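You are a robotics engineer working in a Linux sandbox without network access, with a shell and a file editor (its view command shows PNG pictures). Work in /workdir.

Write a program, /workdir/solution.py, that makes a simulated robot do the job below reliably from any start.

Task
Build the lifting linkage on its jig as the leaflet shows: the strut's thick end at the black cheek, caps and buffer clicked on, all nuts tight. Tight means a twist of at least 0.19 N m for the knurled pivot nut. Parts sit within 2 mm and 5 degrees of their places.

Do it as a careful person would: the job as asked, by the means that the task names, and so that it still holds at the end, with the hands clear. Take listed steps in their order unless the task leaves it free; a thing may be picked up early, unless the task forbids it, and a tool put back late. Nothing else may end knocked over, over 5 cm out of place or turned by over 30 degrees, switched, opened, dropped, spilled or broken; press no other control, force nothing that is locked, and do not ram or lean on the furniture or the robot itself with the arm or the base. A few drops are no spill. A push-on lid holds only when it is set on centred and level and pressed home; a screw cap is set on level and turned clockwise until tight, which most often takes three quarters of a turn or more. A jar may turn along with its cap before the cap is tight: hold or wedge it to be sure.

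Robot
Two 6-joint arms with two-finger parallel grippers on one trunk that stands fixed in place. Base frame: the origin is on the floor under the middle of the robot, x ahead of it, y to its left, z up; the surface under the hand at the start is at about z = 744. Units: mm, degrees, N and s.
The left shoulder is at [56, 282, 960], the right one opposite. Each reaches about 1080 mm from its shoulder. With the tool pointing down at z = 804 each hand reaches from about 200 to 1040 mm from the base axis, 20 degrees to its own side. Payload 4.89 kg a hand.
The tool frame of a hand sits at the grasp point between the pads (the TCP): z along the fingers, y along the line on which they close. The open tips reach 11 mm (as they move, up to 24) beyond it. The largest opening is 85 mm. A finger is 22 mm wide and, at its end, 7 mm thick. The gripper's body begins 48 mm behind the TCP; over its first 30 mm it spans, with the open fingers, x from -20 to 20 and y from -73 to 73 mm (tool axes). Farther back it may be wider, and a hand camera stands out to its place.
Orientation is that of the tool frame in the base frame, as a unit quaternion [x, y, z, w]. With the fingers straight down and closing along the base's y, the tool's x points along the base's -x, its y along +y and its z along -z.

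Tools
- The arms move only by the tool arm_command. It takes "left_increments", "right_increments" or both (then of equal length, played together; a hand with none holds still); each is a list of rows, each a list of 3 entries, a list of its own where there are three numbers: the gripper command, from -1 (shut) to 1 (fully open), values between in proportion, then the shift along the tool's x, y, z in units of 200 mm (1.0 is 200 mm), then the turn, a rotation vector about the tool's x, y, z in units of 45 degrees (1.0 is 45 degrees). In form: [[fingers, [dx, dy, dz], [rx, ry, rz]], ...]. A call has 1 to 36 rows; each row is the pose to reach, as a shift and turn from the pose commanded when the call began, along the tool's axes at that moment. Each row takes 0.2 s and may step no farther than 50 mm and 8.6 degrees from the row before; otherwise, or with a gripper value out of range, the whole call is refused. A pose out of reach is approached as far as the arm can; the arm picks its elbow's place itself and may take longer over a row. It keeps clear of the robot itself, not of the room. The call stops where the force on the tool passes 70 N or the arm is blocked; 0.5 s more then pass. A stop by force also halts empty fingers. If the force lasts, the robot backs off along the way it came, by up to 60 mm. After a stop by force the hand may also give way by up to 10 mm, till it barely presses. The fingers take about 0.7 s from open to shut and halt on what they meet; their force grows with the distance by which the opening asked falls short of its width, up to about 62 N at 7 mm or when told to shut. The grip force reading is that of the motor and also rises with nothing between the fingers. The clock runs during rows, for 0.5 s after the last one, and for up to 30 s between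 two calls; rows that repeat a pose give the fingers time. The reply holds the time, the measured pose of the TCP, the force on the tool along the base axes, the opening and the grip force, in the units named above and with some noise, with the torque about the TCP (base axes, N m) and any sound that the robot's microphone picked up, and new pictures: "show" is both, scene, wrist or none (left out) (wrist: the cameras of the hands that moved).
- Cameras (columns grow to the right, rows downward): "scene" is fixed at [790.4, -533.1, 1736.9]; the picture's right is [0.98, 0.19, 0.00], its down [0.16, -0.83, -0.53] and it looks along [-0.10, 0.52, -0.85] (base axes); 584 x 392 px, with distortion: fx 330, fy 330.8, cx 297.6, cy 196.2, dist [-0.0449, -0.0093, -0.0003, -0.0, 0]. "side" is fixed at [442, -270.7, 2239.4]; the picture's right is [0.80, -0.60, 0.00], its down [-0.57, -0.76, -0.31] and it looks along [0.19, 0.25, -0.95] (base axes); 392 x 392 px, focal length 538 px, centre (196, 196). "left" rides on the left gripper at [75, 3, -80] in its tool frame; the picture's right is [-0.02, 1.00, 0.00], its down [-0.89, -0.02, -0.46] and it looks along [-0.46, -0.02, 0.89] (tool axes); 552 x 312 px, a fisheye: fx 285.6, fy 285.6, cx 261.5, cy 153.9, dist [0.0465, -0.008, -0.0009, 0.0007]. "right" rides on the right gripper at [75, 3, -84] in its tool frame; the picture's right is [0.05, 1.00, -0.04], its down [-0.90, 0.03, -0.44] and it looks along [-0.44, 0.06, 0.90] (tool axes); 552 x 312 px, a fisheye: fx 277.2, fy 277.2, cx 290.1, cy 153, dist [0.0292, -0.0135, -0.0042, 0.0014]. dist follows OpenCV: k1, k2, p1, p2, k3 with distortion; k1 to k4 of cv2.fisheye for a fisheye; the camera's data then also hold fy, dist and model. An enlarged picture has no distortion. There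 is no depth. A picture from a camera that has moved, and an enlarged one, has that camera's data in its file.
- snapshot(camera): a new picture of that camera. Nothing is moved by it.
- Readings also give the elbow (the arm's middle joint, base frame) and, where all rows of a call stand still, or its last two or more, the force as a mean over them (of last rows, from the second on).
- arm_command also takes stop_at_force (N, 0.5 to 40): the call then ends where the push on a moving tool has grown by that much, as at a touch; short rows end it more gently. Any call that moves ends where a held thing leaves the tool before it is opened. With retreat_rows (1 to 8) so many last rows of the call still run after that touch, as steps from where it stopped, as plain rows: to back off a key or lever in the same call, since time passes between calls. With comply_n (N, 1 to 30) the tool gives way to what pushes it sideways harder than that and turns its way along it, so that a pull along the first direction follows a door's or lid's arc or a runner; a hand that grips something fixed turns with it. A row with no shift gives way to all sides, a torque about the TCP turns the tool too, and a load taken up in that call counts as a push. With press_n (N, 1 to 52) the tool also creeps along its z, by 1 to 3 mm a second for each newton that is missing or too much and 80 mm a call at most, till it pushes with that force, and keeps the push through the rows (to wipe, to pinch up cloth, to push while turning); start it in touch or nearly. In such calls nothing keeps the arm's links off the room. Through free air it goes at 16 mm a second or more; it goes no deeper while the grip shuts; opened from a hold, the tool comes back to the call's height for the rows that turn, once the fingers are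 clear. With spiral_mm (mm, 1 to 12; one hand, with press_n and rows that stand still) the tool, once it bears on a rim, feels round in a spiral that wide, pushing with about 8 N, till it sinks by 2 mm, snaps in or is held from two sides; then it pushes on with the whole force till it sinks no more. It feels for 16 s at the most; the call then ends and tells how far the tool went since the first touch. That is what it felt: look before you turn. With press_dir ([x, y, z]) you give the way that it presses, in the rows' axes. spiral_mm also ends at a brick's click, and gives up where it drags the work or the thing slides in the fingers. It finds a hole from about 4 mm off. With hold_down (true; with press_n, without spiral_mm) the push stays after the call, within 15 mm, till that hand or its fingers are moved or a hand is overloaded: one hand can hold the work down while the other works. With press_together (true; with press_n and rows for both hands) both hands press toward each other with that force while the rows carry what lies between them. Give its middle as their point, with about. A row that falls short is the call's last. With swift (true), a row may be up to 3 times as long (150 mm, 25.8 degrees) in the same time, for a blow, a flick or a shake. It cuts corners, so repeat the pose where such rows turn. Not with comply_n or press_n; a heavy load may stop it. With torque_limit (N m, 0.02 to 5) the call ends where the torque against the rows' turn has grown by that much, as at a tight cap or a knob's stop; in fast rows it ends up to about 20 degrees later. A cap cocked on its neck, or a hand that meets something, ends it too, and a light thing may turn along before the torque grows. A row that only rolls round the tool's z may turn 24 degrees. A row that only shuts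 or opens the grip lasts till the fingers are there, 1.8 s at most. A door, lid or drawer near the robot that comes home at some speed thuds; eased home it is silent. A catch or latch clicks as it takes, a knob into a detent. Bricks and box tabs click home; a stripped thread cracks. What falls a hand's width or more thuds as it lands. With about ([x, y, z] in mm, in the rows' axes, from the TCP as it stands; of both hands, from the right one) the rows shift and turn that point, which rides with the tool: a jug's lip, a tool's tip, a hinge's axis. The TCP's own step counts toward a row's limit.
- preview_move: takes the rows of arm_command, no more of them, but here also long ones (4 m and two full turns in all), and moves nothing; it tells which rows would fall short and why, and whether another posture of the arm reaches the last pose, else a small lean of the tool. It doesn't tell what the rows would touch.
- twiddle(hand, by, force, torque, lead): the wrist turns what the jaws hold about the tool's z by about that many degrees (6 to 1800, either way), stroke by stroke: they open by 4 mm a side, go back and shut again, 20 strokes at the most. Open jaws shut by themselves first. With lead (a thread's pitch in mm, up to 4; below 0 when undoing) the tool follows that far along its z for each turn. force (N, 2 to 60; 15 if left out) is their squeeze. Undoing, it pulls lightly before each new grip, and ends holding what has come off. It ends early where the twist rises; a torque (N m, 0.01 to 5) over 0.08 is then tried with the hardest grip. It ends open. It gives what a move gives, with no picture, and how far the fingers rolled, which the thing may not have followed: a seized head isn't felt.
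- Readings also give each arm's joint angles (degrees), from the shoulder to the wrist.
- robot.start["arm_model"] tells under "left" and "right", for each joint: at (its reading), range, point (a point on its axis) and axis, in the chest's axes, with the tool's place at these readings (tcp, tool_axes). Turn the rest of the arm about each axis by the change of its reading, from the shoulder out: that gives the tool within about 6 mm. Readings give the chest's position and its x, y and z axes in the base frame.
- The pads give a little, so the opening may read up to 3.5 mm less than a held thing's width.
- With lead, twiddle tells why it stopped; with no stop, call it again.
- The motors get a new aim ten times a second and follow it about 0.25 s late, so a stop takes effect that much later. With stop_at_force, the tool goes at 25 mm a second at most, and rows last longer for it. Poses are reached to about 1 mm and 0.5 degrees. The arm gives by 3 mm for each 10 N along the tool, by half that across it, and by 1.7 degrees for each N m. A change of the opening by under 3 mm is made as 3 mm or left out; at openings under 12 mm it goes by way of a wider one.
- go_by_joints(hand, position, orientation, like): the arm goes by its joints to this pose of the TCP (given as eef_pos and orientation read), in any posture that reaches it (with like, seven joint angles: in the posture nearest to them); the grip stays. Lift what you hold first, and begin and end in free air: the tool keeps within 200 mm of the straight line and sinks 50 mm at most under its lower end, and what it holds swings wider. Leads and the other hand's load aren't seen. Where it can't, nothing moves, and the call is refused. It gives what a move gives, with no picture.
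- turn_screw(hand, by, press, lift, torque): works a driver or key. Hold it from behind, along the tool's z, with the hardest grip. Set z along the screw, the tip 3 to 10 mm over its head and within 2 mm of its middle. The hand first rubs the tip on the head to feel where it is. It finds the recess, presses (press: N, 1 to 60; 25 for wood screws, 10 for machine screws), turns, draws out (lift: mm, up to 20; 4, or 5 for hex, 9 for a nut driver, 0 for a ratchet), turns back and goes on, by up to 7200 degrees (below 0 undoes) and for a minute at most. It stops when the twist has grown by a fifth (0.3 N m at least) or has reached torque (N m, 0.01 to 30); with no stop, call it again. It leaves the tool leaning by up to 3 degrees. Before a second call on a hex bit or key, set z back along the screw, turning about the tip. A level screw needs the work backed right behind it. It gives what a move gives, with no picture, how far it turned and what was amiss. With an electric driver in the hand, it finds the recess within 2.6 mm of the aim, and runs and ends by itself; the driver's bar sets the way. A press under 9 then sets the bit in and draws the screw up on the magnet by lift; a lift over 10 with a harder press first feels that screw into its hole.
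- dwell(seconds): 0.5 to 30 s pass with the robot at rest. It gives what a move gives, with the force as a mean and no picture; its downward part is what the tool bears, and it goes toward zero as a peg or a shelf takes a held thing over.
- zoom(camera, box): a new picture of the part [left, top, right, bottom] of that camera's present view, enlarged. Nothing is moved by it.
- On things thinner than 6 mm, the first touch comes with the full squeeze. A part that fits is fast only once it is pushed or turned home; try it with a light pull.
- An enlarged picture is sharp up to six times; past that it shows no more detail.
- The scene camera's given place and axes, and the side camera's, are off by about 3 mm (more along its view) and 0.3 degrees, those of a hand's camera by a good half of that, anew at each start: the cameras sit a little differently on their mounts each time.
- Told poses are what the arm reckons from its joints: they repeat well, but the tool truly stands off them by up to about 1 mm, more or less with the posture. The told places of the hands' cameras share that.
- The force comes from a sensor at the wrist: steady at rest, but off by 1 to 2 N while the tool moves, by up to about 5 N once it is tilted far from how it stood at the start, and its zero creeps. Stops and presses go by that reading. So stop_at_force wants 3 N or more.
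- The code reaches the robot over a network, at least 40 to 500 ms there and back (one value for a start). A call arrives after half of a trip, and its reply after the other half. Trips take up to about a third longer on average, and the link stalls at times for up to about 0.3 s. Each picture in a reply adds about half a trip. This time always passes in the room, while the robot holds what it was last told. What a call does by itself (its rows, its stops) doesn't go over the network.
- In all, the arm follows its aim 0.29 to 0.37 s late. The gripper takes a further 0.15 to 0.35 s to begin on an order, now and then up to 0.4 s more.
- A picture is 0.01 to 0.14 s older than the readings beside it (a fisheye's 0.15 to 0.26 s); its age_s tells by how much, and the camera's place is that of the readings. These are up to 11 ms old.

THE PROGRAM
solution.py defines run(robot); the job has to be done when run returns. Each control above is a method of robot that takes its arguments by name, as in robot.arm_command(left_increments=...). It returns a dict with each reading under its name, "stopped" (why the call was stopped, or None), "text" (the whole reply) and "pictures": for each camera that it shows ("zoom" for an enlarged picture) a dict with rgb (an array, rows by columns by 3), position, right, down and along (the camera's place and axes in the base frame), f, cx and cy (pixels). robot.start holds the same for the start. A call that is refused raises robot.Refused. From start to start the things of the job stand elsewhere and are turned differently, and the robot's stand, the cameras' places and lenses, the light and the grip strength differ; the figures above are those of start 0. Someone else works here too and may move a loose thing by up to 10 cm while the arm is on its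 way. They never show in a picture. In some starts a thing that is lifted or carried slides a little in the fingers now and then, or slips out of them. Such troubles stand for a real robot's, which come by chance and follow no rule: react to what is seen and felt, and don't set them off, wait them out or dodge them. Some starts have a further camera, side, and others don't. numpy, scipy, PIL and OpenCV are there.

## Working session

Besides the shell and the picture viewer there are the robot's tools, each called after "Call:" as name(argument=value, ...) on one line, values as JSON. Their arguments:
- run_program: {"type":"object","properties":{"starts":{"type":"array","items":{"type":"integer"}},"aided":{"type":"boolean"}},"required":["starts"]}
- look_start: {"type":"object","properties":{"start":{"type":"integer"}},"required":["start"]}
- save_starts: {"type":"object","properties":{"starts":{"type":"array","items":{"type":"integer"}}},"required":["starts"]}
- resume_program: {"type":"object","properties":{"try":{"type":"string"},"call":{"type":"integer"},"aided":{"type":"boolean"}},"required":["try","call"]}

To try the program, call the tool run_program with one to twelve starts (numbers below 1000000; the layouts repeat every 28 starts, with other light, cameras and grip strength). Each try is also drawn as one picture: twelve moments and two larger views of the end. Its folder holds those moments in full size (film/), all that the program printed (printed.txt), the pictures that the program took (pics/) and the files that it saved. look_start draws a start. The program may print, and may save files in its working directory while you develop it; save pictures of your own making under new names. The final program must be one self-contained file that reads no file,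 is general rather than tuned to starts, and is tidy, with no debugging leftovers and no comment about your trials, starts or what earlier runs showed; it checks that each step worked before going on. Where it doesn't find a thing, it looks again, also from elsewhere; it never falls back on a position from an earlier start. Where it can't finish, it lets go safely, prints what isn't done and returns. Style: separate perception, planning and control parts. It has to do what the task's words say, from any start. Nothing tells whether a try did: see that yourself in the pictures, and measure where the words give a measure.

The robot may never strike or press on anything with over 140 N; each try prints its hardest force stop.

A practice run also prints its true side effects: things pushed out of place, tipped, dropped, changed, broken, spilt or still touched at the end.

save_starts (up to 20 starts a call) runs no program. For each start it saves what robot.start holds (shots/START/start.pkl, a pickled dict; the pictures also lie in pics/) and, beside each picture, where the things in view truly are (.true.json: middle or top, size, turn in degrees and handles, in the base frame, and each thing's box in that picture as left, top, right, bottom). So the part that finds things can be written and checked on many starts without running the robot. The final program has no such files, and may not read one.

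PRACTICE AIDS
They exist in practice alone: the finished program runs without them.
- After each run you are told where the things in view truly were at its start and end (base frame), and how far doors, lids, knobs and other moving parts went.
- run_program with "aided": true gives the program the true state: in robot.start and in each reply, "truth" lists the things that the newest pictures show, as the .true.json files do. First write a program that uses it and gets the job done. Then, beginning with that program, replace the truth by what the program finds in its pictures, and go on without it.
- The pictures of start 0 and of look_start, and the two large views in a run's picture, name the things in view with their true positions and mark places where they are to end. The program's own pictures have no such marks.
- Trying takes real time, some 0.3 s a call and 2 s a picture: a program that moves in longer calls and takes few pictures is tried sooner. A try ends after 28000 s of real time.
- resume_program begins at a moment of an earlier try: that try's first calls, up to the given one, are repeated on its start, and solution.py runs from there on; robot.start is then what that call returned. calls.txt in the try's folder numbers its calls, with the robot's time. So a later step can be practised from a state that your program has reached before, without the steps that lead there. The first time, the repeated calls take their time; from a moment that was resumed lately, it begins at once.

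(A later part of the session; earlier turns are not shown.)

```bash
cd /workdir && ls && ls dev dev/src && wc -l dev/src/*.py && cat dev/build.py && python3 dev/build.py && wc -l solution.py && diff solution.py dev/solution_v051.py && echo same
```

```text
dev
log.txt
pics
runs
shots
solution.py
start0
tools
view
dev:
base.py
build.py
dbg.py
drop.py
drop2.py
drop3.py
drv.py
drv_survey.py
e1.py
e2.py
e3.py
ed.py
he2.npy
layouts.json
load.py
meas1.py
meas2.py
nonut.py
off.py
sf.py
short.py
showfit.py
sol.py
solution_v046.py
solution_v051.py
src
src_v019
src_v025
src_v031
src_v041
src_v044
src_v046
src_v048b
src_v050
src_v051
synth.py
synth0.txt
t1.py
t10.py
t11.py
t12.py
t13.py
t14.py
t15.py
t16.py
t17.py
t18.py
t19.py
t2.py
t20.py
t21.py
t21b.py
t21c.py
t21d.py
t22.py
t23.py
t24.py
t25.py
t26.py
t27.py
t28.py
t29.py
t3.py
t30.py
t4.py
t5.py
t6.py
t7.py
t8.py
t9.py
vis0.py

dev/src:
10_geometry.py
20_models.py
30_perception.py
35_survey.py
37_scene.py
40_reach.py
45_planner.py
50_control.py
55_fitter.py
60_job.py
   191 dev/src/10_geometry.py
   312 dev/src/20_models.py
   317 dev/src/30_perception.py
   130 dev/src/35_survey.py
   202 dev/src/37_scene.py
    90 dev/src/40_reach.py
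   285 dev/src/45_planner.py
   135 dev/src/50_control.py
   309 dev/src/55_fitter.py
   238 dev/src/60_job.py
  2209 total
import sys, glob
src='\n\n'.join(open(f).read().strip('\n')+'\n' for f in sorted(glob.glob('/workdir/dev/src/*.py')))
open('/workdir/dev/sol.py','w').write(src)
for d in sys.argv[1:]: src+='\n\n'+open(f'/workdir/dev/{d}.py').read()
open('/workdir/solution.py','w').write(src)
2227 solution.py
same
```

```bash
cd /workdir && cat dev/src/37_scene.py
```

```text
@dataclass(eq=False)
class Part:
    kind: Kind
    pose: np.ndarray
    seat: Seat = None               # where it has been built in
    has_clicked: bool = False

    @property
    def solids(self):
        return self.kind.solids.at(self.pose)

    @property
    def points(self):
        return carry(self.pose, self.kind.skin)

    @property
    def middle(self):
        return carry(self.pose, self.kind.middle)

    @property
    def is_toppled(self):
        return self.kind.is_round and tilt_of(self.pose) > 40

    def is_over(self, pose):
        """Whether it would come into this pose by sinking straight down."""
        here = carry(self.pose, self.kind.footing)
        return not self.is_toppled and any(
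            abs(here - carry(pose @ symmetry, self.kind.footing))[:, :2].max() < 2.5
            for symmetry in self.kind.symmetries)


class Scene:
    """What is known of the bench, the jig and the parts."""

    def __init__(self, jig, survey):
        self.jig = jig
        self.bench = jig[2, 3] - JIG_HEIGHT
        self.parts = []
        self.felt = Solids()
        self._take_in(survey)
        self.map_bench(survey)

    @property
    def points(self):
        """Points on the jig and on all parts."""
        return np.vstack([carry(self.jig, JIG_RIM[:, :3])] + [part.points for part in self.parts])

    def map_bench(self, survey):
        """Maps the bare bench, and how high the things that are not parts may stand."""
        bare = survey.bare_bench(self.bench, self.points)
        top = survey.covered_by(np.argwhere(bare)[::50, ::-1] + survey.corner, 0)
        others = opened(top & ~bare, 3) & ~survey.covered_by(carry(self.jig, JIG_RIM[:, :3]), 8)
        bulky = others.copy()
        for part in self.parts:
            under = survey.covered_by(part.points, 12)
            bulky &= ~under
            if not part.kind.rests[0]:
                bare |= under & others
                others &= ~under
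        depth = inland(opened(bulky, 25))
        self.corner = survey.corner
        self.room = inland(bare)
        self.leeway = inland(top & (depth == 0)) - inland(~top) - depth     # from its edge and tall things
        self.relief = np.float32(np.where(depth > 0, np.minimum(80 + 2.5 * depth, 300),
                                          5 * opened(others, 5)))

    def _take_in(self, survey):
        """Adds the parts that the survey shows lying the right way up."""
        for kind in KINDS:
            for fit in survey.find(kind, self.bench + np.array(kind.rests)):
                part = Part(kind, fit.pose)
                if fit.support > kind.least_support and self.missing(kind) and self.is_new(part):
                    self._add(part)

    def _add(self, part):
        """Adds a part, no lower than the bench lets it lie."""
        part.pose = raised(part.pose, max(self.bench - part.points[:, 2].min(), 0))
        self.parts.append(part)

    def is_new(self, part):
        """Whether this part would lie where nothing else is known to be."""
        inside = carry(part.pose, part.kind.footing - 2.5 * UP)
        return np.mean(self.solids().distance(inside) < 1) < 0.3 and all(
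            norm((other.middle - part.middle) * (1, 1, 0.4)) > 12
            for other in self.loose() if abs(other.kind.radius - part.kind.radius) < 40)

    def is_on_bench(self, part):
        """Whether this part would lie on the bench and outside tall things; a lost cheek is mapped as one."""
        leeway, radius = sample(self.leeway, part.points[:, :2] - self.corner, -100), part.kind.radius
        return leeway.min() > -min(radius + 10, 40) and (radius < 100 or np.median(leeway) > 15)

    def misfit(self, part):
        """By how many mm this part would float in the air or be sunk into something."""
        gap = self.solids().distance(part.points).min()
        fixed = JIG_SOLIDS.at(self.jig) + union(other.solids for other in self.parts if other.seat)
        over_bench = part.points[:, 2].min() - self.bench
        stand = 22 if sample(self.relief, part.points[:, :2] - self.corner).any() else 0
        return max(-fixed.distance(part.points).min(), -over_bench, min(gap, over_bench - stand), 0)

    def confirm(self, part, views):
        """Takes in a supposed part, as these close views show it to lie; tells whether they bear it out."""
        kind = part.kind
        fit = identify(views, kind, part.pose, self.solids().near(part.middle, kind.radius + 64))
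        upside_down = kind in (NUT, BAR) and fit.pose[2, 2] < 0
        part.pose = fit.pose @ shift(*2 * kind.middle) @ turn(x=180) if upside_down else fit.pose
        is_there = (fit.support > kind.least_close_support + 0.05 and fit.seen > 60
                    and (kind.is_round or colours_agree(views, kind, part.pose))
                    and self.is_new(part) and self.is_on_bench(part) and self.misfit(part) < 3.5)
        if is_there:
            self._add(part)
        return is_there

    def gone_from(self, survey, place):
        """The loose parts near this place that the survey does not show where they were."""
        fits = {part: survey.fit(part.kind, part.pose)
                for part in self.loose() if norm(part.middle - place) < 200}
        return [part for part, fit in fits.items() if fit.seen and fit.support < 0.8 * part.kind.least_support
                or abs(carry(fit.pose, part.kind.skin) - part.points)[:, :2].max() > 3]

    def strays(self, survey):
        """The places of small things where the bench should be bare, from the survey's middle outward."""
        covered = ~survey.bare_bench(self.bench, self.points)
        cells = np.dstack(np.indices(covered.shape)[::-1])
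        covered &= sample(self.free_room(), cells + survey.corner - self.corner) > 3
        stats, middles = cv2.connectedComponentsWithStats(np.uint8(opened(covered, 4)))[2:]
        middles = middles[stats[:, cv2.CC_STAT_AREA] < 1500]
        return survey.corner + middles[norm(2 * middles - survey.size, axis=1).argsort()]

    def suspects(self, survey, kind):
        """Poses near which a lost part of this kind may lie, the likeliest first."""
        heights = self.bench + np.arange(0, 56, 5 if kind.is_round else 10)
        if kind in (CAP, BUFFER, BUSH):
            fits = survey.find_by_hue(kind, heights)
        else:
            fits = [fit for fit in survey.find(kind, heights, 8) if self.is_new(Part(kind, fit.pose))]
            if kind is NUT:     # which shows no ring when it stands on its edge
                fits += [Fit(shift(*place, self.bench + 3), 0.6) for place in self.strays(survey)[:1]]
            fits.sort(key=lambda fit: self.misfit(Part(kind, fit.pose)) / 60 - fit.support)
        known = [part for part in self.parts if part.kind is kind or {kind, part.kind} == {BUFFER, BUSH}]
        chosen = []
        for part in (Part(kind, fit.pose) for fit in fits):
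            is_apart = all(norm((other.middle - part.middle)[:2]) > 14 for other in known + chosen)
            if is_apart and self.is_on_bench(part):
                chosen.append(part)
        return [part.pose for part in chosen]

    def missing(self, kind):
        return kind.count - sum(part.kind is kind for part in self.parts)

    def is_filled(self, seat):
        return any(part.seat is seat for part in self.parts)

    def loose(self, kind=None):
        return [part for part in self.parts if part.seat is None and kind in (None, part.kind)]

    def in_the_way_of(self, seat):
        """The loose parts that lie where this seat's part has to go."""
        space = seat.kind.solids.at(self.jig @ seat.pose)
        return [part for part in self.loose() if space.distance(part.points).min() < 6]

    def crowding(self, parts):
        """The two loose parts that lie closest to these, if they lie within a finger's width."""
        space = union(part.solids for part in parts)
        gaps = {part: space.distance(part.points).min() for part in self.loose() if part not in parts}
        return [part for part in sorted(gaps, key=gaps.get)[:2] if gaps[part] < 22]

    def lying_high(self):
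        """The loose parts that do not lie flat on the bench, so that something may be hidden under them."""
        return [part for part in self.loose()
                if part.points[:, 2].max() > self.bench + np.ptp(part.kind.skin[:, 2]) + 4]

    def solids(self, without=None):
        return JIG_SOLIDS.at(self.jig) + union(part.solids for part in self.parts if part is not without)

    def heights(self, without):
        """A map of how high over the bench things stand."""
        heights = np.zeros_like(self.relief)
        prisms = [carry(pose, lattice(*zip(-half, half))) for pose, half, _ in self.solids(without).prisms]
        for corners in sorted(prisms, key=lambda corners: corners[:, 2].max()):
            hull = cv2.convexHull(np.int32(corners[:, :2] - self.corner))
            cv2.fillConvexPoly(heights, hull, corners[:, 2].max() - self.bench)
        return np.maximum(heights, self.relief)

    def free_room(self, without=None):
        """A map of how far the bench is bare around each place."""
        return np.minimum(self.room, inland(self.heights(without) == 0))

    def over_ground(self, points):
        """How far each point is above the bench or what else stands on it."""
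        return points[:, 2] - self.bench - sample(self.relief, points[:, :2] - self.corner)

    def floor_under(self, points):
        """The height of the flat, bare surface that lies under all these points, if there is one."""
        if sample(self.room, points[:, :2] - self.corner).min() > 18:
            return self.bench
        on_jig = (abs(carry(inv(self.jig), points)[:, :2]) < (85, 68)).all()
        return self.jig[2, 3] if on_jig else None

    def assembly_edges(self, without=None):
        """The edges of the jig and of what is built on it, in the jig's frame."""
        return np.vstack([JIG_MARKS] + [edges_at(part.seat.pose, part.kind.edges)
                                        for part in self.parts if part.seat and part is not without])
```

```bash
cd /workdir && cat dev/src/60_job.py
```

```text
# ======================================================================================
# The job
# ======================================================================================

class Job:
    def __init__(self, robot):
        self.hands = {side: Hand(robot, side) for side in ("left", "right")}
        self.todo = leaflet()
        self.scene = self.planner = self.at_work = None
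        self.jammed = None              # the seat into which pushing did not bring its part
        self.fitters = {}
        self.camera_heights = cycle((1190, 1160, 1220))

    def call_on(self, side):
        """Takes the other hand out of the way of this one."""
        for hand in self.hands.values():
            rest = tool_pose((420, hand.sign * 560, 1090))
            if hand.side != side and norm(place_of(hand.pose) - place_of(rest)) > 20:
                hand.move(raised(hand.pose, 30), moved(hand.pose, (-60, 0, 70)), rest)
        self.at_work = side
        return self.hands.get(side)

    def overview(self):
        """Views of the whole bench, each time from another height."""
        views, height = [], next(self.camera_heights)
        for side in self.hands:
            hand = self.call_on(side)
            hand.asked_opening = FULL_OPENING
            for x, pitch, ys in ((540, 18, (550, 330, 110)), (710, 8, (110, 330, 550))):
                for y in ys:
                    tool = tool_pose((0, 0, 0), pitch=pitch)
                    hand.move(moved(tool, (x, hand.sign * y, height) - place_of(tool @ hand.camera.mount)), rest=2)
                    views.append(hand.look_ahead())
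        return views

    def view_jig(self, side, jig):
        """Views of the jig from several sides, by which to calibrate this hand's camera."""
        hand, views = self.call_on(side), []
        end = np.sign(jig[1, 0]) * hand.sign
        pocket, middle = shift(end * POCKET_X), shift(end * 50, -20)
        for spot, yaw, most_pitch in ((pocket, 0, 15), (pocket, -70, 0), (pocket, 0, -20),
                                      (pocket, 70, 0), (middle, 0, 0)):
            if tools := hand.reach.viewpoints(hand.camera.mount, place_of(jig @ spot), 260, yaw, most_pitch):
                hand.move(tools[0], rest=2)
                views.append(hand.look(carry(jig @ spot, lattice((-80, 0, 80), (-80, 0, 80), [0]))))
        return views

    def touch_jig(self, side):
        """The height at which this hand feels a bare spot of the jig, if it reaches one."""
        hand, scene = self.call_on(side), self.scene
        spots = carry(scene.jig, lattice((-185, -75, -40, 0, 40, 75, 185), (0, -35, 35), [tip_reach(0)]))
        things = JIG_GUIDES.at(scene.jig) + union(part.solids for part in scene.parts)
        tools = [tool for tool in map(tool_pose, spots[norm(spots - place_of(scene.jig), axis=1).argsort()])
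                 if things.distance(carry(tool, finger_points(0))).min() > 10]
        tool = max(tools, key=lambda tool: min(hand.reach.spare(raised(tool, 80)), 120), default=None)
        if tool is None or hand.reach.spare(raised(tool, 80)) < 5:
            return None
        hand.asked_opening = 0
        hand.go(raised(tool, 75), raised(tool, 20))
        if not hand.feel(raised(tool, -8), 4):
            raise Trouble("the jig is not felt where it was seen")
        hand.press(3)
        height = hand.pose[2, 3] - tip_reach(0)
        hand.go(raised(tool, 80))
        return height if abs(height - scene.jig[2, 3]) < 4 else None

    def prepare(self):
        """Finds the jig and the parts, and calibrates both hands on the jig."""
        for _ in range(3):
            overview = self.overview()
            if (jig := Survey(overview).find_jig((742, 758))) is None:
                continue
            views = {side: self.view_jig(side, jig) for side in reversed(self.hands)}
            jigs = {side: calibrate(hand.camera, views[side], jig) for side, hand in self.hands.items()}
            if all(found is not None for found in jigs.values()):
                break
        else:
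            raise Trouble("the jig is not found")
        for side, hand in self.hands.items():
            balance_white(hand.camera, views[side], jigs[side])
        self.scene = Scene(midway(*jigs.values()), Survey(overview))
        for side, hand in self.hands.items():
            felt = calibrate(hand.camera, views[side], jigs[side], self.touch_jig(side))
            jigs[side] = jigs[side] if felt is None else felt
        survey = Survey(overview)
        self.scene = Scene(midway(*jigs.values()), survey)
        self.planner = Planner(self.scene, {side: hand.reach for side, hand in self.hands.items()})
        self.fitters = {side: Fitter(hand, self.scene, self.planner, jigs[side])
                        for side, hand in self.hands.items()}
        for kind in KINDS:
            for _ in range(self.scene.missing(kind)):
                self.look_for(kind, survey)
        self.scene.map_bench(survey)

    def nearest_fitter(self, place):
        spare = {side: hand.reach.spare(tool_pose((max(place[0], 520), place[1], 900)))
                 for side, hand in self.hands.items()}
        side = self.at_work if spare.get(self.at_work, 0) > 100 else max(spare, key=spare.get)
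        self.call_on(side)
        return self.fitters[side]

    def look_for(self, kind, survey):
        """Looks closely at the places where this survey suggests a lost part, till it is found."""
        for pose in self.scene.suspects(survey, kind)[:4]:
            views = self.nearest_fitter(place_of(pose)).inspect(Part(kind, pose))
            if self.scene.confirm(Part(kind, pose), views):
                return

    def find_anew(self, part):
        """Searches around a part whose place is in doubt, for it and for what it may have knocked aside."""
        place = part.middle
        survey = Survey(self.nearest_fitter(place).look_around(place), place[:2] - 280, (560, 560))
        self.scene.parts.remove(part)
        knocked = self.scene.gone_from(survey, place)
        for other in knocked:
            self.scene.parts.remove(other)
        for lost in (part, *knocked):
            self.look_for(lost.kind, survey)

    def advance(self, seat):
        """Takes the next step toward filling this seat."""
        scene, planner, kind = self.scene, self.planner, seat.kind
        if scene.missing(kind):
            survey = Survey(self.overview())
            self.look_for(kind, survey)
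            scene.map_bench(survey)
        goal, in_the_way = scene.jig @ seat.pose, scene.in_the_way_of(seat)
        parts = in_the_way or scene.loose(kind)
        if len(in_the_way) > 1 or in_the_way and parts[0].kind is not kind:
            leg = planner.best_leg(parts)
        elif in_the_way and parts[0].is_over(goal) and kind is not NUT and seat is not self.jammed:
            parts[0].pose, parts[0].seat = goal, seat
            return self.push_down(parts[0])
        else:
            leg = planner.best_leg(parts, goal)
        leg = leg or planner.best_leg(scene.crowding(parts) if parts else scene.lying_high())
        if leg:
            return self.carry(leg, seat)
        scene.felt = Solids()
        for part in parts:
            if drag := planner.drag(part):
                side, tool, slide = drag
                self.call_on(side)
                self.fitters[side].drag(tool, slide)
                return self.find_anew(part)
        raise Trouble(f"no {kind.name} is found within reach")

    def carry(self, leg, seat):
        self.call_on(leg.side)
        fitter, part = self.fitters[leg.side], leg.part
        build_in = fitter.screw_on if part.kind is NUT else fitter.put_on
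        try:
            if not fitter.pick(leg):
                return
            self.jammed = None
            if not leg.is_last:
                fitter.lift()
                fitter.set_down(leg.goal)
            elif build_in(leg, seat) and fitter.looks_seated(part):
                return
        except Trouble:
            self.recover(part, fitter)
            raise
        if part.seat:
            self.push_down(part)
        elif tilt_of(part.pose) > 3:
            self.find_anew(part)

    def push_down(self, part):
        """Pushes on each end of a part with the fingertips, and so feels and hears whether it is home."""
        for _ in range(3):
            gaps = []
            for *point, opening in part.kind.pushes:
                if push := self.planner.push(part, carry(part.pose, point), opening):
                    side, tool = push
                    self.call_on(side)
                    gaps.append(self.fitters[side].push(part, tool, opening))
            if gaps and min(gaps) < -min(part.seat.entry / 3, 4):
                self.find_anew(part)
                raise Trouble(f"the {part.kind.name} is not in its seat")
            is_down = max(gaps, default=np.inf) < 1.5
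            if is_down and (part.has_clicked or not part.seat.clicks):
                return
        if not is_down:
            self.jammed = part.seat
            self.find_anew(part)
            raise Trouble(f"the {part.kind.name} does not go right down")
        print(f"The {part.seat} is right down, but was not heard to click.")

    def recover(self, part, fitter):
        """Frees the hand, and finds anew a part whose place is in doubt."""
        hand = fitter.hand
        if fitter.is_holding and part.seat is None:
            with suppress(Trouble):
                hand.go(raised(hand.pose, 40), stride=10)
                fitter.set_down(part.pose, headroom=part.kind.sag + part.kind.radius / 8)
        if fitter.part is not None:
            fitter.give_up()
        if part.seat is None:
            self.find_anew(part)

    def build(self, seat):
        trouble = Trouble("there is no way to its seat")
        for _ in range(20):
            try:
                self.advance(seat)
            except Trouble as error:
                trouble = error
                print(f"Setback with the {seat}: {trouble}.")
                if self.scene.is_filled(seat) or any(fitter.part for fitter in self.fitters.values()):
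                    break
            if self.scene.is_filled(seat):
                return
        raise trouble

    def withdraw(self):
        """Leaves both hands empty and well clear of the work."""
        for fitter in self.fitters.values():
            if fitter.part is not None:
                with suppress(Trouble):
                    fitter.give_up()
        with suppress(Trouble):
            self.call_on(None)

    def run(self):
        try:
            self.prepare()
            while self.todo:
                self.build(self.todo[0])
                self.todo.pop(0)
            print("The linkage is built.")
        except Exception as trouble:    # whatever the cause, the hands still have to let go
            print(f"Stopped: {trouble}. Not done: {', '.join(map(str, self.todo))}.")
        self.withdraw()


def run(robot):
    Job(robot).run()
```

```bash
cd /workdir && cat dev/src/30_perception.py dev/src/35_survey.py
```

```text
# ======================================================================================
# Perception
# ======================================================================================

def sample(image, pixels, outside=0):
    """Interpolated values at pixel places of shape (..., 2)."""
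    flat = np.float32(pixels).reshape(-1, 2)
    padded = np.resize(flat, (len(flat) // 512 + 1, 512, 2))
    values = cv2.remap(image, padded, None, cv2.INTER_LINEAR, borderValue=outside)
    return values.reshape(-1, *image.shape[2:])[:len(flat)].reshape(pixels.shape[:-1] + image.shape[2:])


def gradients(image):
    smooth = cv2.GaussianBlur(np.float32(image), (0, 0), 0.9)
    return cv2.Sobel(smooth, -1, 1, 0) / 8, cv2.Sobel(smooth, -1, 0, 1) / 8


def doubled(normals):
    """Unit vectors at twice the angle, so that opposite directions count alike."""
    x, y = normals[..., 0], normals[..., 1]
    return np.stack([x * x - y * y, 2 * x * y], -1)


def thin_edges(gx, gy, faint):
    """The ridges of a colour gradient as doubled directions, of a length from 0 (faint) to 1."""
    tensor = np.dstack([(gx * gx - gy * gy).mean(2), (2 * gx * gy).mean(2)])
    size, angle = cv2.cartToPolar(tensor[..., 0], tensor[..., 1])
    across = np.dstack([np.cos(angle / 2), np.sin(angle / 2)])
    here = np.float32(np.dstack(np.indices(size.shape)[::-1]))
    beside = [cv2.remap(size, here + s * across, None, cv2.INTER_LINEAR) for s in (-1, 1)]
    return np.float32(tensor * ((size >= np.maximum(*beside)) / (size + faint ** 2))[..., None])


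def widened(edges, width):
    wide = cv2.GaussianBlur(edges, (0, 0), width) * np.float32(np.sqrt(2 * np.pi) * width)
    return wide / np.maximum(norm(wide, axis=2, keepdims=True), 1)


class View:
    """An enlarged picture from a hand's camera, with what is known of that hand."""

    def __init__(self, picture, camera, opening):
        self.camera = camera
        self.rgb = picture["rgb"]
        self.focal = picture["f"]
        self.middle = np.array([picture["cx"], picture["cy"]]) - 0.5
        self.tool = camera.told_pose(picture) @ inv(camera.told_mount)
        self.fingers = finger_solids(opening).at(self.tool)

    @property
    def pose(self):
        return self.tool @ self.camera.mount

    @cached_property
    def gradients(self):
        return gradients(self.rgb)

    @cached_property
    def faint(self):
        """The gradient below which an edge is lost in the grain."""
        return max(2.0, 4 * float(np.median(np.sqrt((self.gradients[0][::4, ::4] ** 2).mean(2)))))

    @cached_property
    def edges(self):
        return thin_edges(*self.gradients, self.faint)

    @cached_property
    def uncovered(self):
        """1 where the picture shows the room and 0 where it shows the hand itself."""
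        mask = np.ones(self.rgb.shape[:2], np.uint8)
        for pose, half, _ in self.fingers.prisms:
            corners = carry(pose, lattice(*[np.linspace(-h - 2, h + 2, 5) for h in half]))
            corners = corners[carry(inv(self.pose), corners)[:, 2] > 5]
            cv2.fillConvexPoly(mask, cv2.convexHull(np.int32(self.project(corners))), 0)
        return np.float32(cv2.erode(mask, np.ones((7, 7)), borderValue=0))

    def project(self, points, pose=None):
        pose = self.pose if pose is None else pose
        local = (points - place_of(pose)) @ pose[:3, :3]
        return local[..., :2] / np.maximum(local[..., 2:], 1) * self.focal + self.middle

    def contains(self, points):
        pixels = self.project(points)
        return ((pixels > 4) & (pixels < np.array(self.rgb.shape[1::-1]) - 5)).all(-1)

    def colours(self, points):
        """The colours, as shares of white, at those of the points that the hand leaves in view."""
        pixels = self.project(points)
        return (sample(self.rgb, pixels) / self.camera.white)[sample(self.uncovered, pixels) > 0.9]

    def tinted(self, name):
        """1 where the picture has the hue of this colour, and else 0."""
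        def tint(rgb):
            return (rgb - rgb.mean(-1, keepdims=True)) / (rgb.mean(-1, keepdims=True) + 0.04)

        seen, wanted = tint(cv2.blur(self.rgb, (3, 3)) / self.camera.white), tint(np.array(COLOURS[name][0]))
        along = seen @ wanted / norm(wanted)
        return np.float32((along > 0.55 * norm(wanted)) & (along > 0.9 * norm(seen, axis=2)))

    def pixels_per_mm(self, point):
        return self.focal / carry(inv(self.pose), point)[2]

    def edge_points(self, edges):
        """Where these edge samples lie as seen from here; outlines depend on the viewpoint."""
        aside = np.cross(edges[:, 3:6], edges[:, :3] - place_of(self.pose))
        return edges[:, :3] + edges[:, 6:] * aside / norm(aside, axis=1, keepdims=True)

    def edge_normals(self, points, tangents):
        along = self.project(points + 0.1 * tangents) - self.project(points)
        return along[:, ::-1] * (-1, 1) / (norm(along, axis=1, keepdims=True) + 1e-12)

    def nearest_edges(self, pixels, normals, slack):
        """The way along each normal to the nearest clear edge, and a weight from 0 to 1 for it."""
        steps = np.arange(-int(2.5 * slack) - 2, int(2.5 * slack) + 3.0)
        path = pixels[:, None] + steps[:, None] * normals[:, None]
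        gx, gy = (sample(image, path) for image in self.gradients)
        nx, ny = normals.T[..., None, None]
        strength = np.sqrt(((gx * nx + gy * ny) ** 2 - (gx * ny - gy * nx) ** 2).mean(2).clip(0))
        before, here, after = strength[:, :-2], strength[:, 1:-1], strength[:, 2:]
        peak = (here >= before) & (here > after)
        ways = steps[1:-1] + peak * (before - after) / np.minimum(before - 2 * here + after, -1e-6) / 2
        weights = peak * here ** 2 / (here ** 2 + self.faint ** 2) * np.exp(-(ways / slack) ** 2 / 2)
        best = np.arange(len(ways)), weights.argmax(1)
        return ways[best], weights[best]


class HandCamera:
    """A hand's camera: where it sits on the tool, and how it renders white."""

    def __init__(self, picture, tool):
        self.lens = picture
        self.told_mount = inv(tool) @ self.told_pose(picture)
        self.mount = self.told_mount
        self.white = np.full(3, 230.0)

    @staticmethod
    def told_pose(picture):
        axes = np.column_stack([picture[name] for name in ("right", "down", "along")])
        return shift(*picture["position"]) @ turn(*turn_of(axes))

    def box_around(self, points):
        """The part of the fisheye's picture that holds these points of the tool frame."""
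        local = carry(inv(self.mount), points)
        aside = norm(local[:, :2], axis=1, keepdims=True) + 1e-9
        angle = np.arctan2(aside, local[:, 2:])
        bent = angle * (1 + self.lens["dist"][0] * angle ** 2)
        middle = np.array([self.lens["cx"], self.lens["cy"]])
        size = np.array(self.lens["rgb"].shape[1::-1])
        limits = np.maximum(middle - 190, 0), np.minimum(middle + 190, size)
        pixels = np.clip(middle + self.lens["f"] * bent * local[:, :2] / aside, *limits)
        half = np.clip(np.ptp(pixels, axis=0) / 2 + 12, 50, size / 2)
        centre = np.clip((pixels.min(0) + pixels.max(0)) / 2, half, size - half)
        return [int(value) for value in (*(centre - half), *(centre + half))]


@dataclass
class Fit:
    pose: np.ndarray
    support: float = 0.0            # share of the edges in view that the pictures bear out
    seen: int = 0                   # number of edge samples in view


def best_first(fits):
    return sorted(fits, key=lambda fit: -fit.support)


class Matcher:
    """Fits an edge model to views. What is hidden is settled at the pose first guessed."""

    def __init__(self, views, edges, guess, screens):
        self.guess = guess
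        self.shown = []
        for view in views:
            points = view.edge_points(edges_at(guess, edges))
            clear = view.contains(points)
            clear[clear] = ~(screens + view.fingers).hide(points[clear], place_of(view.pose))
            if clear.sum() >= 12:
                self.shown.append((view, edges[clear], view.pixels_per_mm(points[clear].mean(0))))

    def scan(self, shifts, turns=np.zeros((1, 3)), blur=0.7):
        """How well the model matches for each turn and each shift of the guess."""
        scores = np.zeros((len(turns), len(shifts)))
        for view, edges, scale in self.shown:
            wide = widened(view.edges, max(1.0, blur * scale))
            for score, turned in zip(scores, turns):
                some = edges_at(moved(self.guess, turned=turned), edges[::1 + len(edges) // 200])
                points = view.edge_points(some)
                wanted = doubled(view.edge_normals(points, some[:, 3:6]))
                score += (sample(wide, view.project(points + shifts[:, None])) * wanted).sum(2).clip(0).mean(1)
        return scores

    def refine(self, start, freedom, slacks=(1.2, 0.8, 0.5, 0.35, 0.25, 0.25), axes=np.eye(3)):
        """Draws the model on to the nearest edges, which are sought ever more narrowly.

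        Freedom gives the spread that is expected along and about the three axes.
        """
        def posed(change):
            return moved(start, axes @ change[:3], axes @ change[3:])

        if not self.shown:
            return Fit(start)
        change, firmness = np.zeros(6), 1 / np.maximum(freedom, 1e-4) ** 2
        for slack in slacks:
            matrix, pull, weights = np.diag(firmness), -firmness * change, []
            poses = [posed(change + step) for step in np.vstack([np.zeros(6), 0.01 * np.eye(6)])]
            for view, edges, scale in self.shown:
                edges = edges_at(poses[0], edges)
                points = view.edge_points(edges)
                normals = view.edge_normals(points, edges[:, 3:6])
                pixels = np.array([view.project(carry(p @ inv(poses[0]), points)) for p in poses])
                slopes = ((pixels[1:] - pixels[0]) * normals).sum(2) / 0.01
                spread = max(1.0, slack * scale)
                ways, weight = view.nearest_edges(pixels[0], normals, spread)
                matrix += (slopes * weight) @ slopes.T / (2 * spread) ** 2
                pull += (slopes * weight) @ ways / (2 * spread) ** 2
                weights.extend(weight)
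            change = change + np.linalg.solve(matrix, pull)
        return Fit(posed(change), float(np.mean(weights)), len(weights))

    def search(self, shifts, freedom, axes=np.eye(3), turns=np.zeros((1, 3))):
        """The best fit that grows from the most promising shifts and turns, given along the axes."""
        shifts, turns = shifts @ axes.T, turns @ axes.T
        scores, fits = self.scan(shifts, turns), []
        for _ in range(3):
            row, column = np.unravel_index(scores.argmax(), scores.shape)
            fits.append(self.refine(moved(self.guess, shifts[column], turns[row]), freedom, axes=axes))
            scores[row, norm(shifts - shifts[column], axis=1) < 1.5] = -1
        return max(fits, key=lambda fit: fit.support)


def identify(views, kind, guess, screens):
    """The best fit of a part that lies near this guess, whichever way it has fallen."""
    step, spin = (1.5, 0) if kind.is_round else (2.5, 4)

    def fitted(pose):
        for slacks in (step * np.array([1.2, 1, 0.8, 0.6, 0.5]), (0.7, 0.5, 0.35, 0.25, 0.25)):
            matcher = Matcher(views, kind.landmarks(pose), pose, screens + kind.solids.at(pose))
            fit = matcher.refine(pose, (4, 4, 4, 15, 15, spin), slacks, pose[:3, :3])
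            pose = fit.pose
        return fit

    def merit(fit):
        return fit.support * fit.seen / (fit.seen + 40)

    shifts, starts = step * level_shifts(4, range(-6, 7, 2)), []
    for tumble in kind.tumbles:
        pose = guess @ tumble
        matcher = Matcher(views, kind.landmarks(pose), pose, kind.solids.at(pose))
        scores = matcher.scan(shifts, blur=0.6 * step)[0]
        starts.append(Fit(moved(pose, shifts[scores.argmax()]), scores.max()))
    best = max((fitted(start.pose) for start in best_first(starts)[:8]), key=merit)
    for jolt in np.random.default_rng(0).normal(size=(10 if best.support > 0.3 else 0, 5)):
        wobble = turn(*jolt[3:] * 8 * np.minimum(1, 30 / np.ptp(kind.edges[:, 1::-1], axis=0)))
        best = max(best, fitted(best.pose @ shift(*kind.middle) @ wobble @ shift(*jolt[:3] - kind.middle)),
                   key=merit)
    return Fit(rolled_as_seen(views, best.pose, screens), best.support, best.seen) if kind is STRUT else best


def rolled_as_seen(views, shaft, screens):
    """The pose of a strut whose shaft lies so, turned about it as its eyes show."""
    fits = [Matcher(views, STRUT_EYES, pose, screens + STRUT.solids.at(pose))
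            .refine(pose, (1, 1, 1, 3, 0.2, 0.2), (0.8, 0.5, 0.35, 0.25), shaft[:3, :3])
            for pose in (shaft @ turn(x=roll) for roll in STRUT.rolls)]
    return max([Fit(shaft), *fits], key=lambda fit: fit.support).pose


def colours_agree(views, kind, pose):
    for name, points in kind.colours:
        seen = np.vstack([view.colours(carry(pose, points)) for view in views])
        if not len(seen):
            return False
        colour, (wanted, least, most) = np.median(seen, axis=0), COLOURS[name]
        lit = np.multiply(wanted, np.clip(colour @ wanted / norm(wanted) ** 2, least, most))
        if norm(colour - lit) > 0.04 + 0.07 * norm(lit) + 0.2 * np.ptp(lit):
            return False
    return True


def balance_white(camera, views, jig):
    """Takes the paper of the jig's labels as white."""
    labels = lattice(np.r_[-90:-33:2, 34:91:2], np.r_[-78:-65:2], [0])
    seen = np.vstack([view.colours(carry(jig, labels)) for view in views])
    camera.white = camera.white * np.percentile(seen, 75, axis=0)


def level_shifts(reach, heights=(0,)):
    steps = np.arange(-reach, reach + 0.1)
    return lattice(steps, steps, heights)


def calibrate(camera, views, jig, felt_height=None):
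    """Corrects the camera's place on its hand from views of the jig; returns the jig's pose."""
    sightings = []
    for view in views:
        matcher = Matcher([view], JIG_MARKS, jig, JIG_GUIDES.at(jig))
        fit = matcher.search(level_shifts(10, (-4, 0, 4)), (5, 5, 5, 0.5, 0.5, 0.5))
        if fit.support > 0.45:
            marks = matcher.shown[0][1][::3, :3]
            sightings.append((view, marks, view.project(carry(fit.pose, marks)), matcher.shown[0][2]))
    if len(sightings) < 3:
        return None

    def unpack(x):
        return (camera.told_mount @ shift(*x[:3]) @ turn(*x[3:6]),
                moved(jig, x[6:9], (0, 0, x[9])))

    def misses(x):
        mount, pose = unpack(x)
        errors = [((view.project(carry(pose, marks), view.tool @ mount) - pixels)
                   / (0.1 * scale * np.sqrt(len(marks)))).ravel()
                  for view, marks, pixels, scale in sightings]
        if felt_height is not None:
            errors.append([(pose[2, 3] - felt_height) / 0.1])
        return np.concatenate(errors + [x[:3] / 3, x[3:6] / 0.3])

    camera.mount, pose = unpack(least_squares(misses, np.zeros(10)).x)
    return pose
class Survey:
    """Views from high up, laid over each other as maps of the bench with 1 mm cells."""

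    def __init__(self, views, corner=(300, -820), size=(840, 1640)):
        self.views, self.corner, self.size = views, np.array(corner, float), size
        self._edge_maps = {}

    def _flattened(self, view, image, height):
        """An image from this view as a map of the plane at this height, and where that map is valid."""
        cells = lattice((0, 100), (0, 100)) + place_of(view.pose)[:2] - self.corner
        pixels = view.project(np.c_[cells + self.corner, np.full(4, height)])
        warp = cv2.getPerspectiveTransform(np.float32(pixels), np.float32(cells))
        return [cv2.warpPerspective(layer, warp, self.size) for layer in (image, view.uncovered)]

    def edge_map(self, height):
        """The edges on which the views agree if they lie at this height."""
        height = round(height)
        if height not in self._edge_maps:
            total = np.zeros((*self.size[::-1], 2), np.float32)
            count = np.zeros(self.size[::-1], np.float32)
            for view in self.views:
                image, valid = self._flattened(view, view.rgb, height)
                x, y, width, depth = cv2.boundingRect(np.uint8(valid > 0.5))
                part = np.s_[y:y + depth + 1, x:x + width + 1]
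                total[part] += thin_edges(*gradients(image[part]), view.faint) * valid[part][..., None]
                count += valid
            self._edge_maps[height] = np.float16(total / np.maximum(count, 1)[..., None])
        return np.float32(self._edge_maps[height])

    def matches(self, edges, height, headings, cell, number):
        """The best places (x, y, heading) for a flat outline at this height, searched cell by cell."""
        found = widened(self.edge_map(height), max(1.2, 0.8 * cell))[::cell, ::cell]
        rows, columns = found.shape[:2]
        edges = edges[np.linspace(0, len(edges) - 1, min(len(edges), 110)).astype(int)]
        rim = int(norm(edges[:, :2], axis=1).max() / cell) + 2
        layers = [np.pad(found[..., k], rim) for k in range(2)]
        best, best_heading = np.zeros((2, rows, columns), np.float32)
        for angle in headings:
            turned = edges_at(turn(z=angle), edges)
            score = np.zeros_like(best)
            for (x, y), (a, b) in zip(np.int32(np.rint(turned[:, :2] / cell)) + rim,
                                      -doubled(turned[:, 3:5])):
                first, second = (layer[y:y + rows, x:x + columns] for layer in layers)
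                score += cv2.addWeighted(first, a, second, b, 0)
            best_heading[score > best] = angle
            best = np.maximum(best, score)
        peaks = np.argwhere((best == ndimage.maximum_filter(best, 7)) & (best > 0.15 * len(edges)))
        peaks = sorted(map(tuple, peaks), key=lambda peak: -best[peak])[:number]
        return [(*(self.corner + cell * np.array(peak[::-1])), best_heading[peak]) for peak in peaks]

    def find_jig(self, heights):
        edges = np.vstack([JIG_MARKS, JIG_RIM])
        fits = []
        for height in heights:
            for x, y, angle in self.matches(edges, height, np.arange(0, 180, 2.0), 5, 2):
                for way_round in (0, 180):
                    guess = shift(x, y, height) @ turn(z=angle + way_round)
                    fits.append(Matcher(self.views, edges, guess, Solids())
                                .refine(guess, (9, 9, 15, 0, 0, 3), (5, 4, 3, 3, 2, 2, 2)))
        best = max(fits, key=lambda fit: fit.support, default=None)
        return best.pose if best and best.support > 0.3 else None

    def fit(self, kind, guess, tilt=1.5):
        freedom = (4, 4, 2, 0, 0, 0) if kind.is_round else (4, 4, 3, tilt, tilt, 3)
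        matcher = Matcher(self.views, kind.landmarks(guess), guess, kind.solids.at(guess))
        return matcher.refine(guess, freedom, (3, 2, 1.5, 1.2, 1.2))

    def find(self, kind, heights, tilt=1.5):
        """Fits of this kind of part lying about level with its frame at these heights, the best first."""
        edges = kind.landmarks(np.eye(4))
        flat = edges[(abs(edges[:, 2] - kind.face) < 3.5) & (abs(edges[:, 5]) < 0.5)]
        flat[:, :3] += flat[:, 6:] * np.cross(flat[:, 3:6], UP)
        cell = 1 if kind.is_round else 3
        headings = [0] if kind.is_round else np.arange(0, 360 if kind is STRUT else 180, 200 / kind.radius)
        fits = []
        for height in heights:
            for x, y, angle in self.matches(flat, height + kind.face, headings, cell, 12 + 8 * kind.count):
                for way_round in (0, 180) if len(kind.symmetries) == 1 else (0,):
                    guess = shift(x, y, height) @ turn(z=angle + way_round)
                    if colours_agree(self.views, kind, guess):
                        fits.append(self.fit(kind, guess, tilt))
        return best_first(fits)

    def find_by_hue(self, kind, heights):
        """Poses at which the views agree on a patch of this kind's colour, the clearest first."""
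        masks = [view.tinted(kind.colours[0][0]) for view in self.views]
        best, best_height = np.zeros((2, *self.size[::-1]), np.float32)
        for height in heights:
            total, count = 0.0, 0.5
            for view, mask in zip(self.views, masks):
                patches, valid = self._flattened(view, mask, height + kind.middle[2])
                total, count = total + patches * valid, count + valid
            score = cv2.GaussianBlur((total / count) ** 3, (0, 0), 0.7 * kind.radius)
            best_height[score > best] = height
            best = np.maximum(best, score)
        peaks = np.argwhere((best == ndimage.maximum_filter(best, 15)) & (best > 0.03))
        fits = [Fit(shift(*self.corner + (x, y), best_height[y, x]), best[y, x]) for y, x in peaks]
        return best_first(fits)

    def bare_bench(self, height, things):
        """A map of where the bench is bare. Its colour is the commonest one around the things."""
        total, count = 0.0, 1e-6
        for view in self.views:
            image, valid = self._flattened(view, view.rgb, height)
            weight = inland(valid > 0.9).clip(0, 60)[..., None]
            total, count = total + image / np.float32(view.camera.white) * weight, count + weight
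        shades = np.log(np.float32(cv2.medianBlur(np.uint8(np.clip(200 * total / count, 1, 255)), 7)))
        shades -= np.median(shades[self.covered_by(things, 40)], axis=0)
        light = shades.mean(2)
        alike = (norm(shades - light[..., None], axis=2) < 0.1) & (abs(light) < 0.4)
        patches = cv2.connectedComponents(np.uint8(opened(alike, 2)))[1]
        return ~opened(patches != np.bincount(patches[patches > 0]).argmax(), 3)

    def covered_by(self, points, margin):
        """A map of the convex patch that holds these points, with a margin."""
        patch = np.zeros(self.size[::-1], np.uint8)
        hull = cv2.convexHull(np.int32(points[:, :2] - self.corner))
        cv2.fillConvexPoly(patch, hull, 1)
        return cv2.polylines(patch, [hull], True, 1, 2 * margin + 1) > 0


def inland(mask):
    """How far each cell lies within the mask."""
    return cv2.distanceTransform(np.uint8(mask), cv2.DIST_L2, 3)


def opened(mask, radius):
    """The mask without what is too narrow for a disc of this radius."""
    disc = cv2.getStructuringElement(cv2.MORPH_ELLIPSE, (2 * radius + 1,) * 2)
    return cv2.morphologyEx(np.uint8(mask), cv2.MORPH_OPEN, disc) > 0
```

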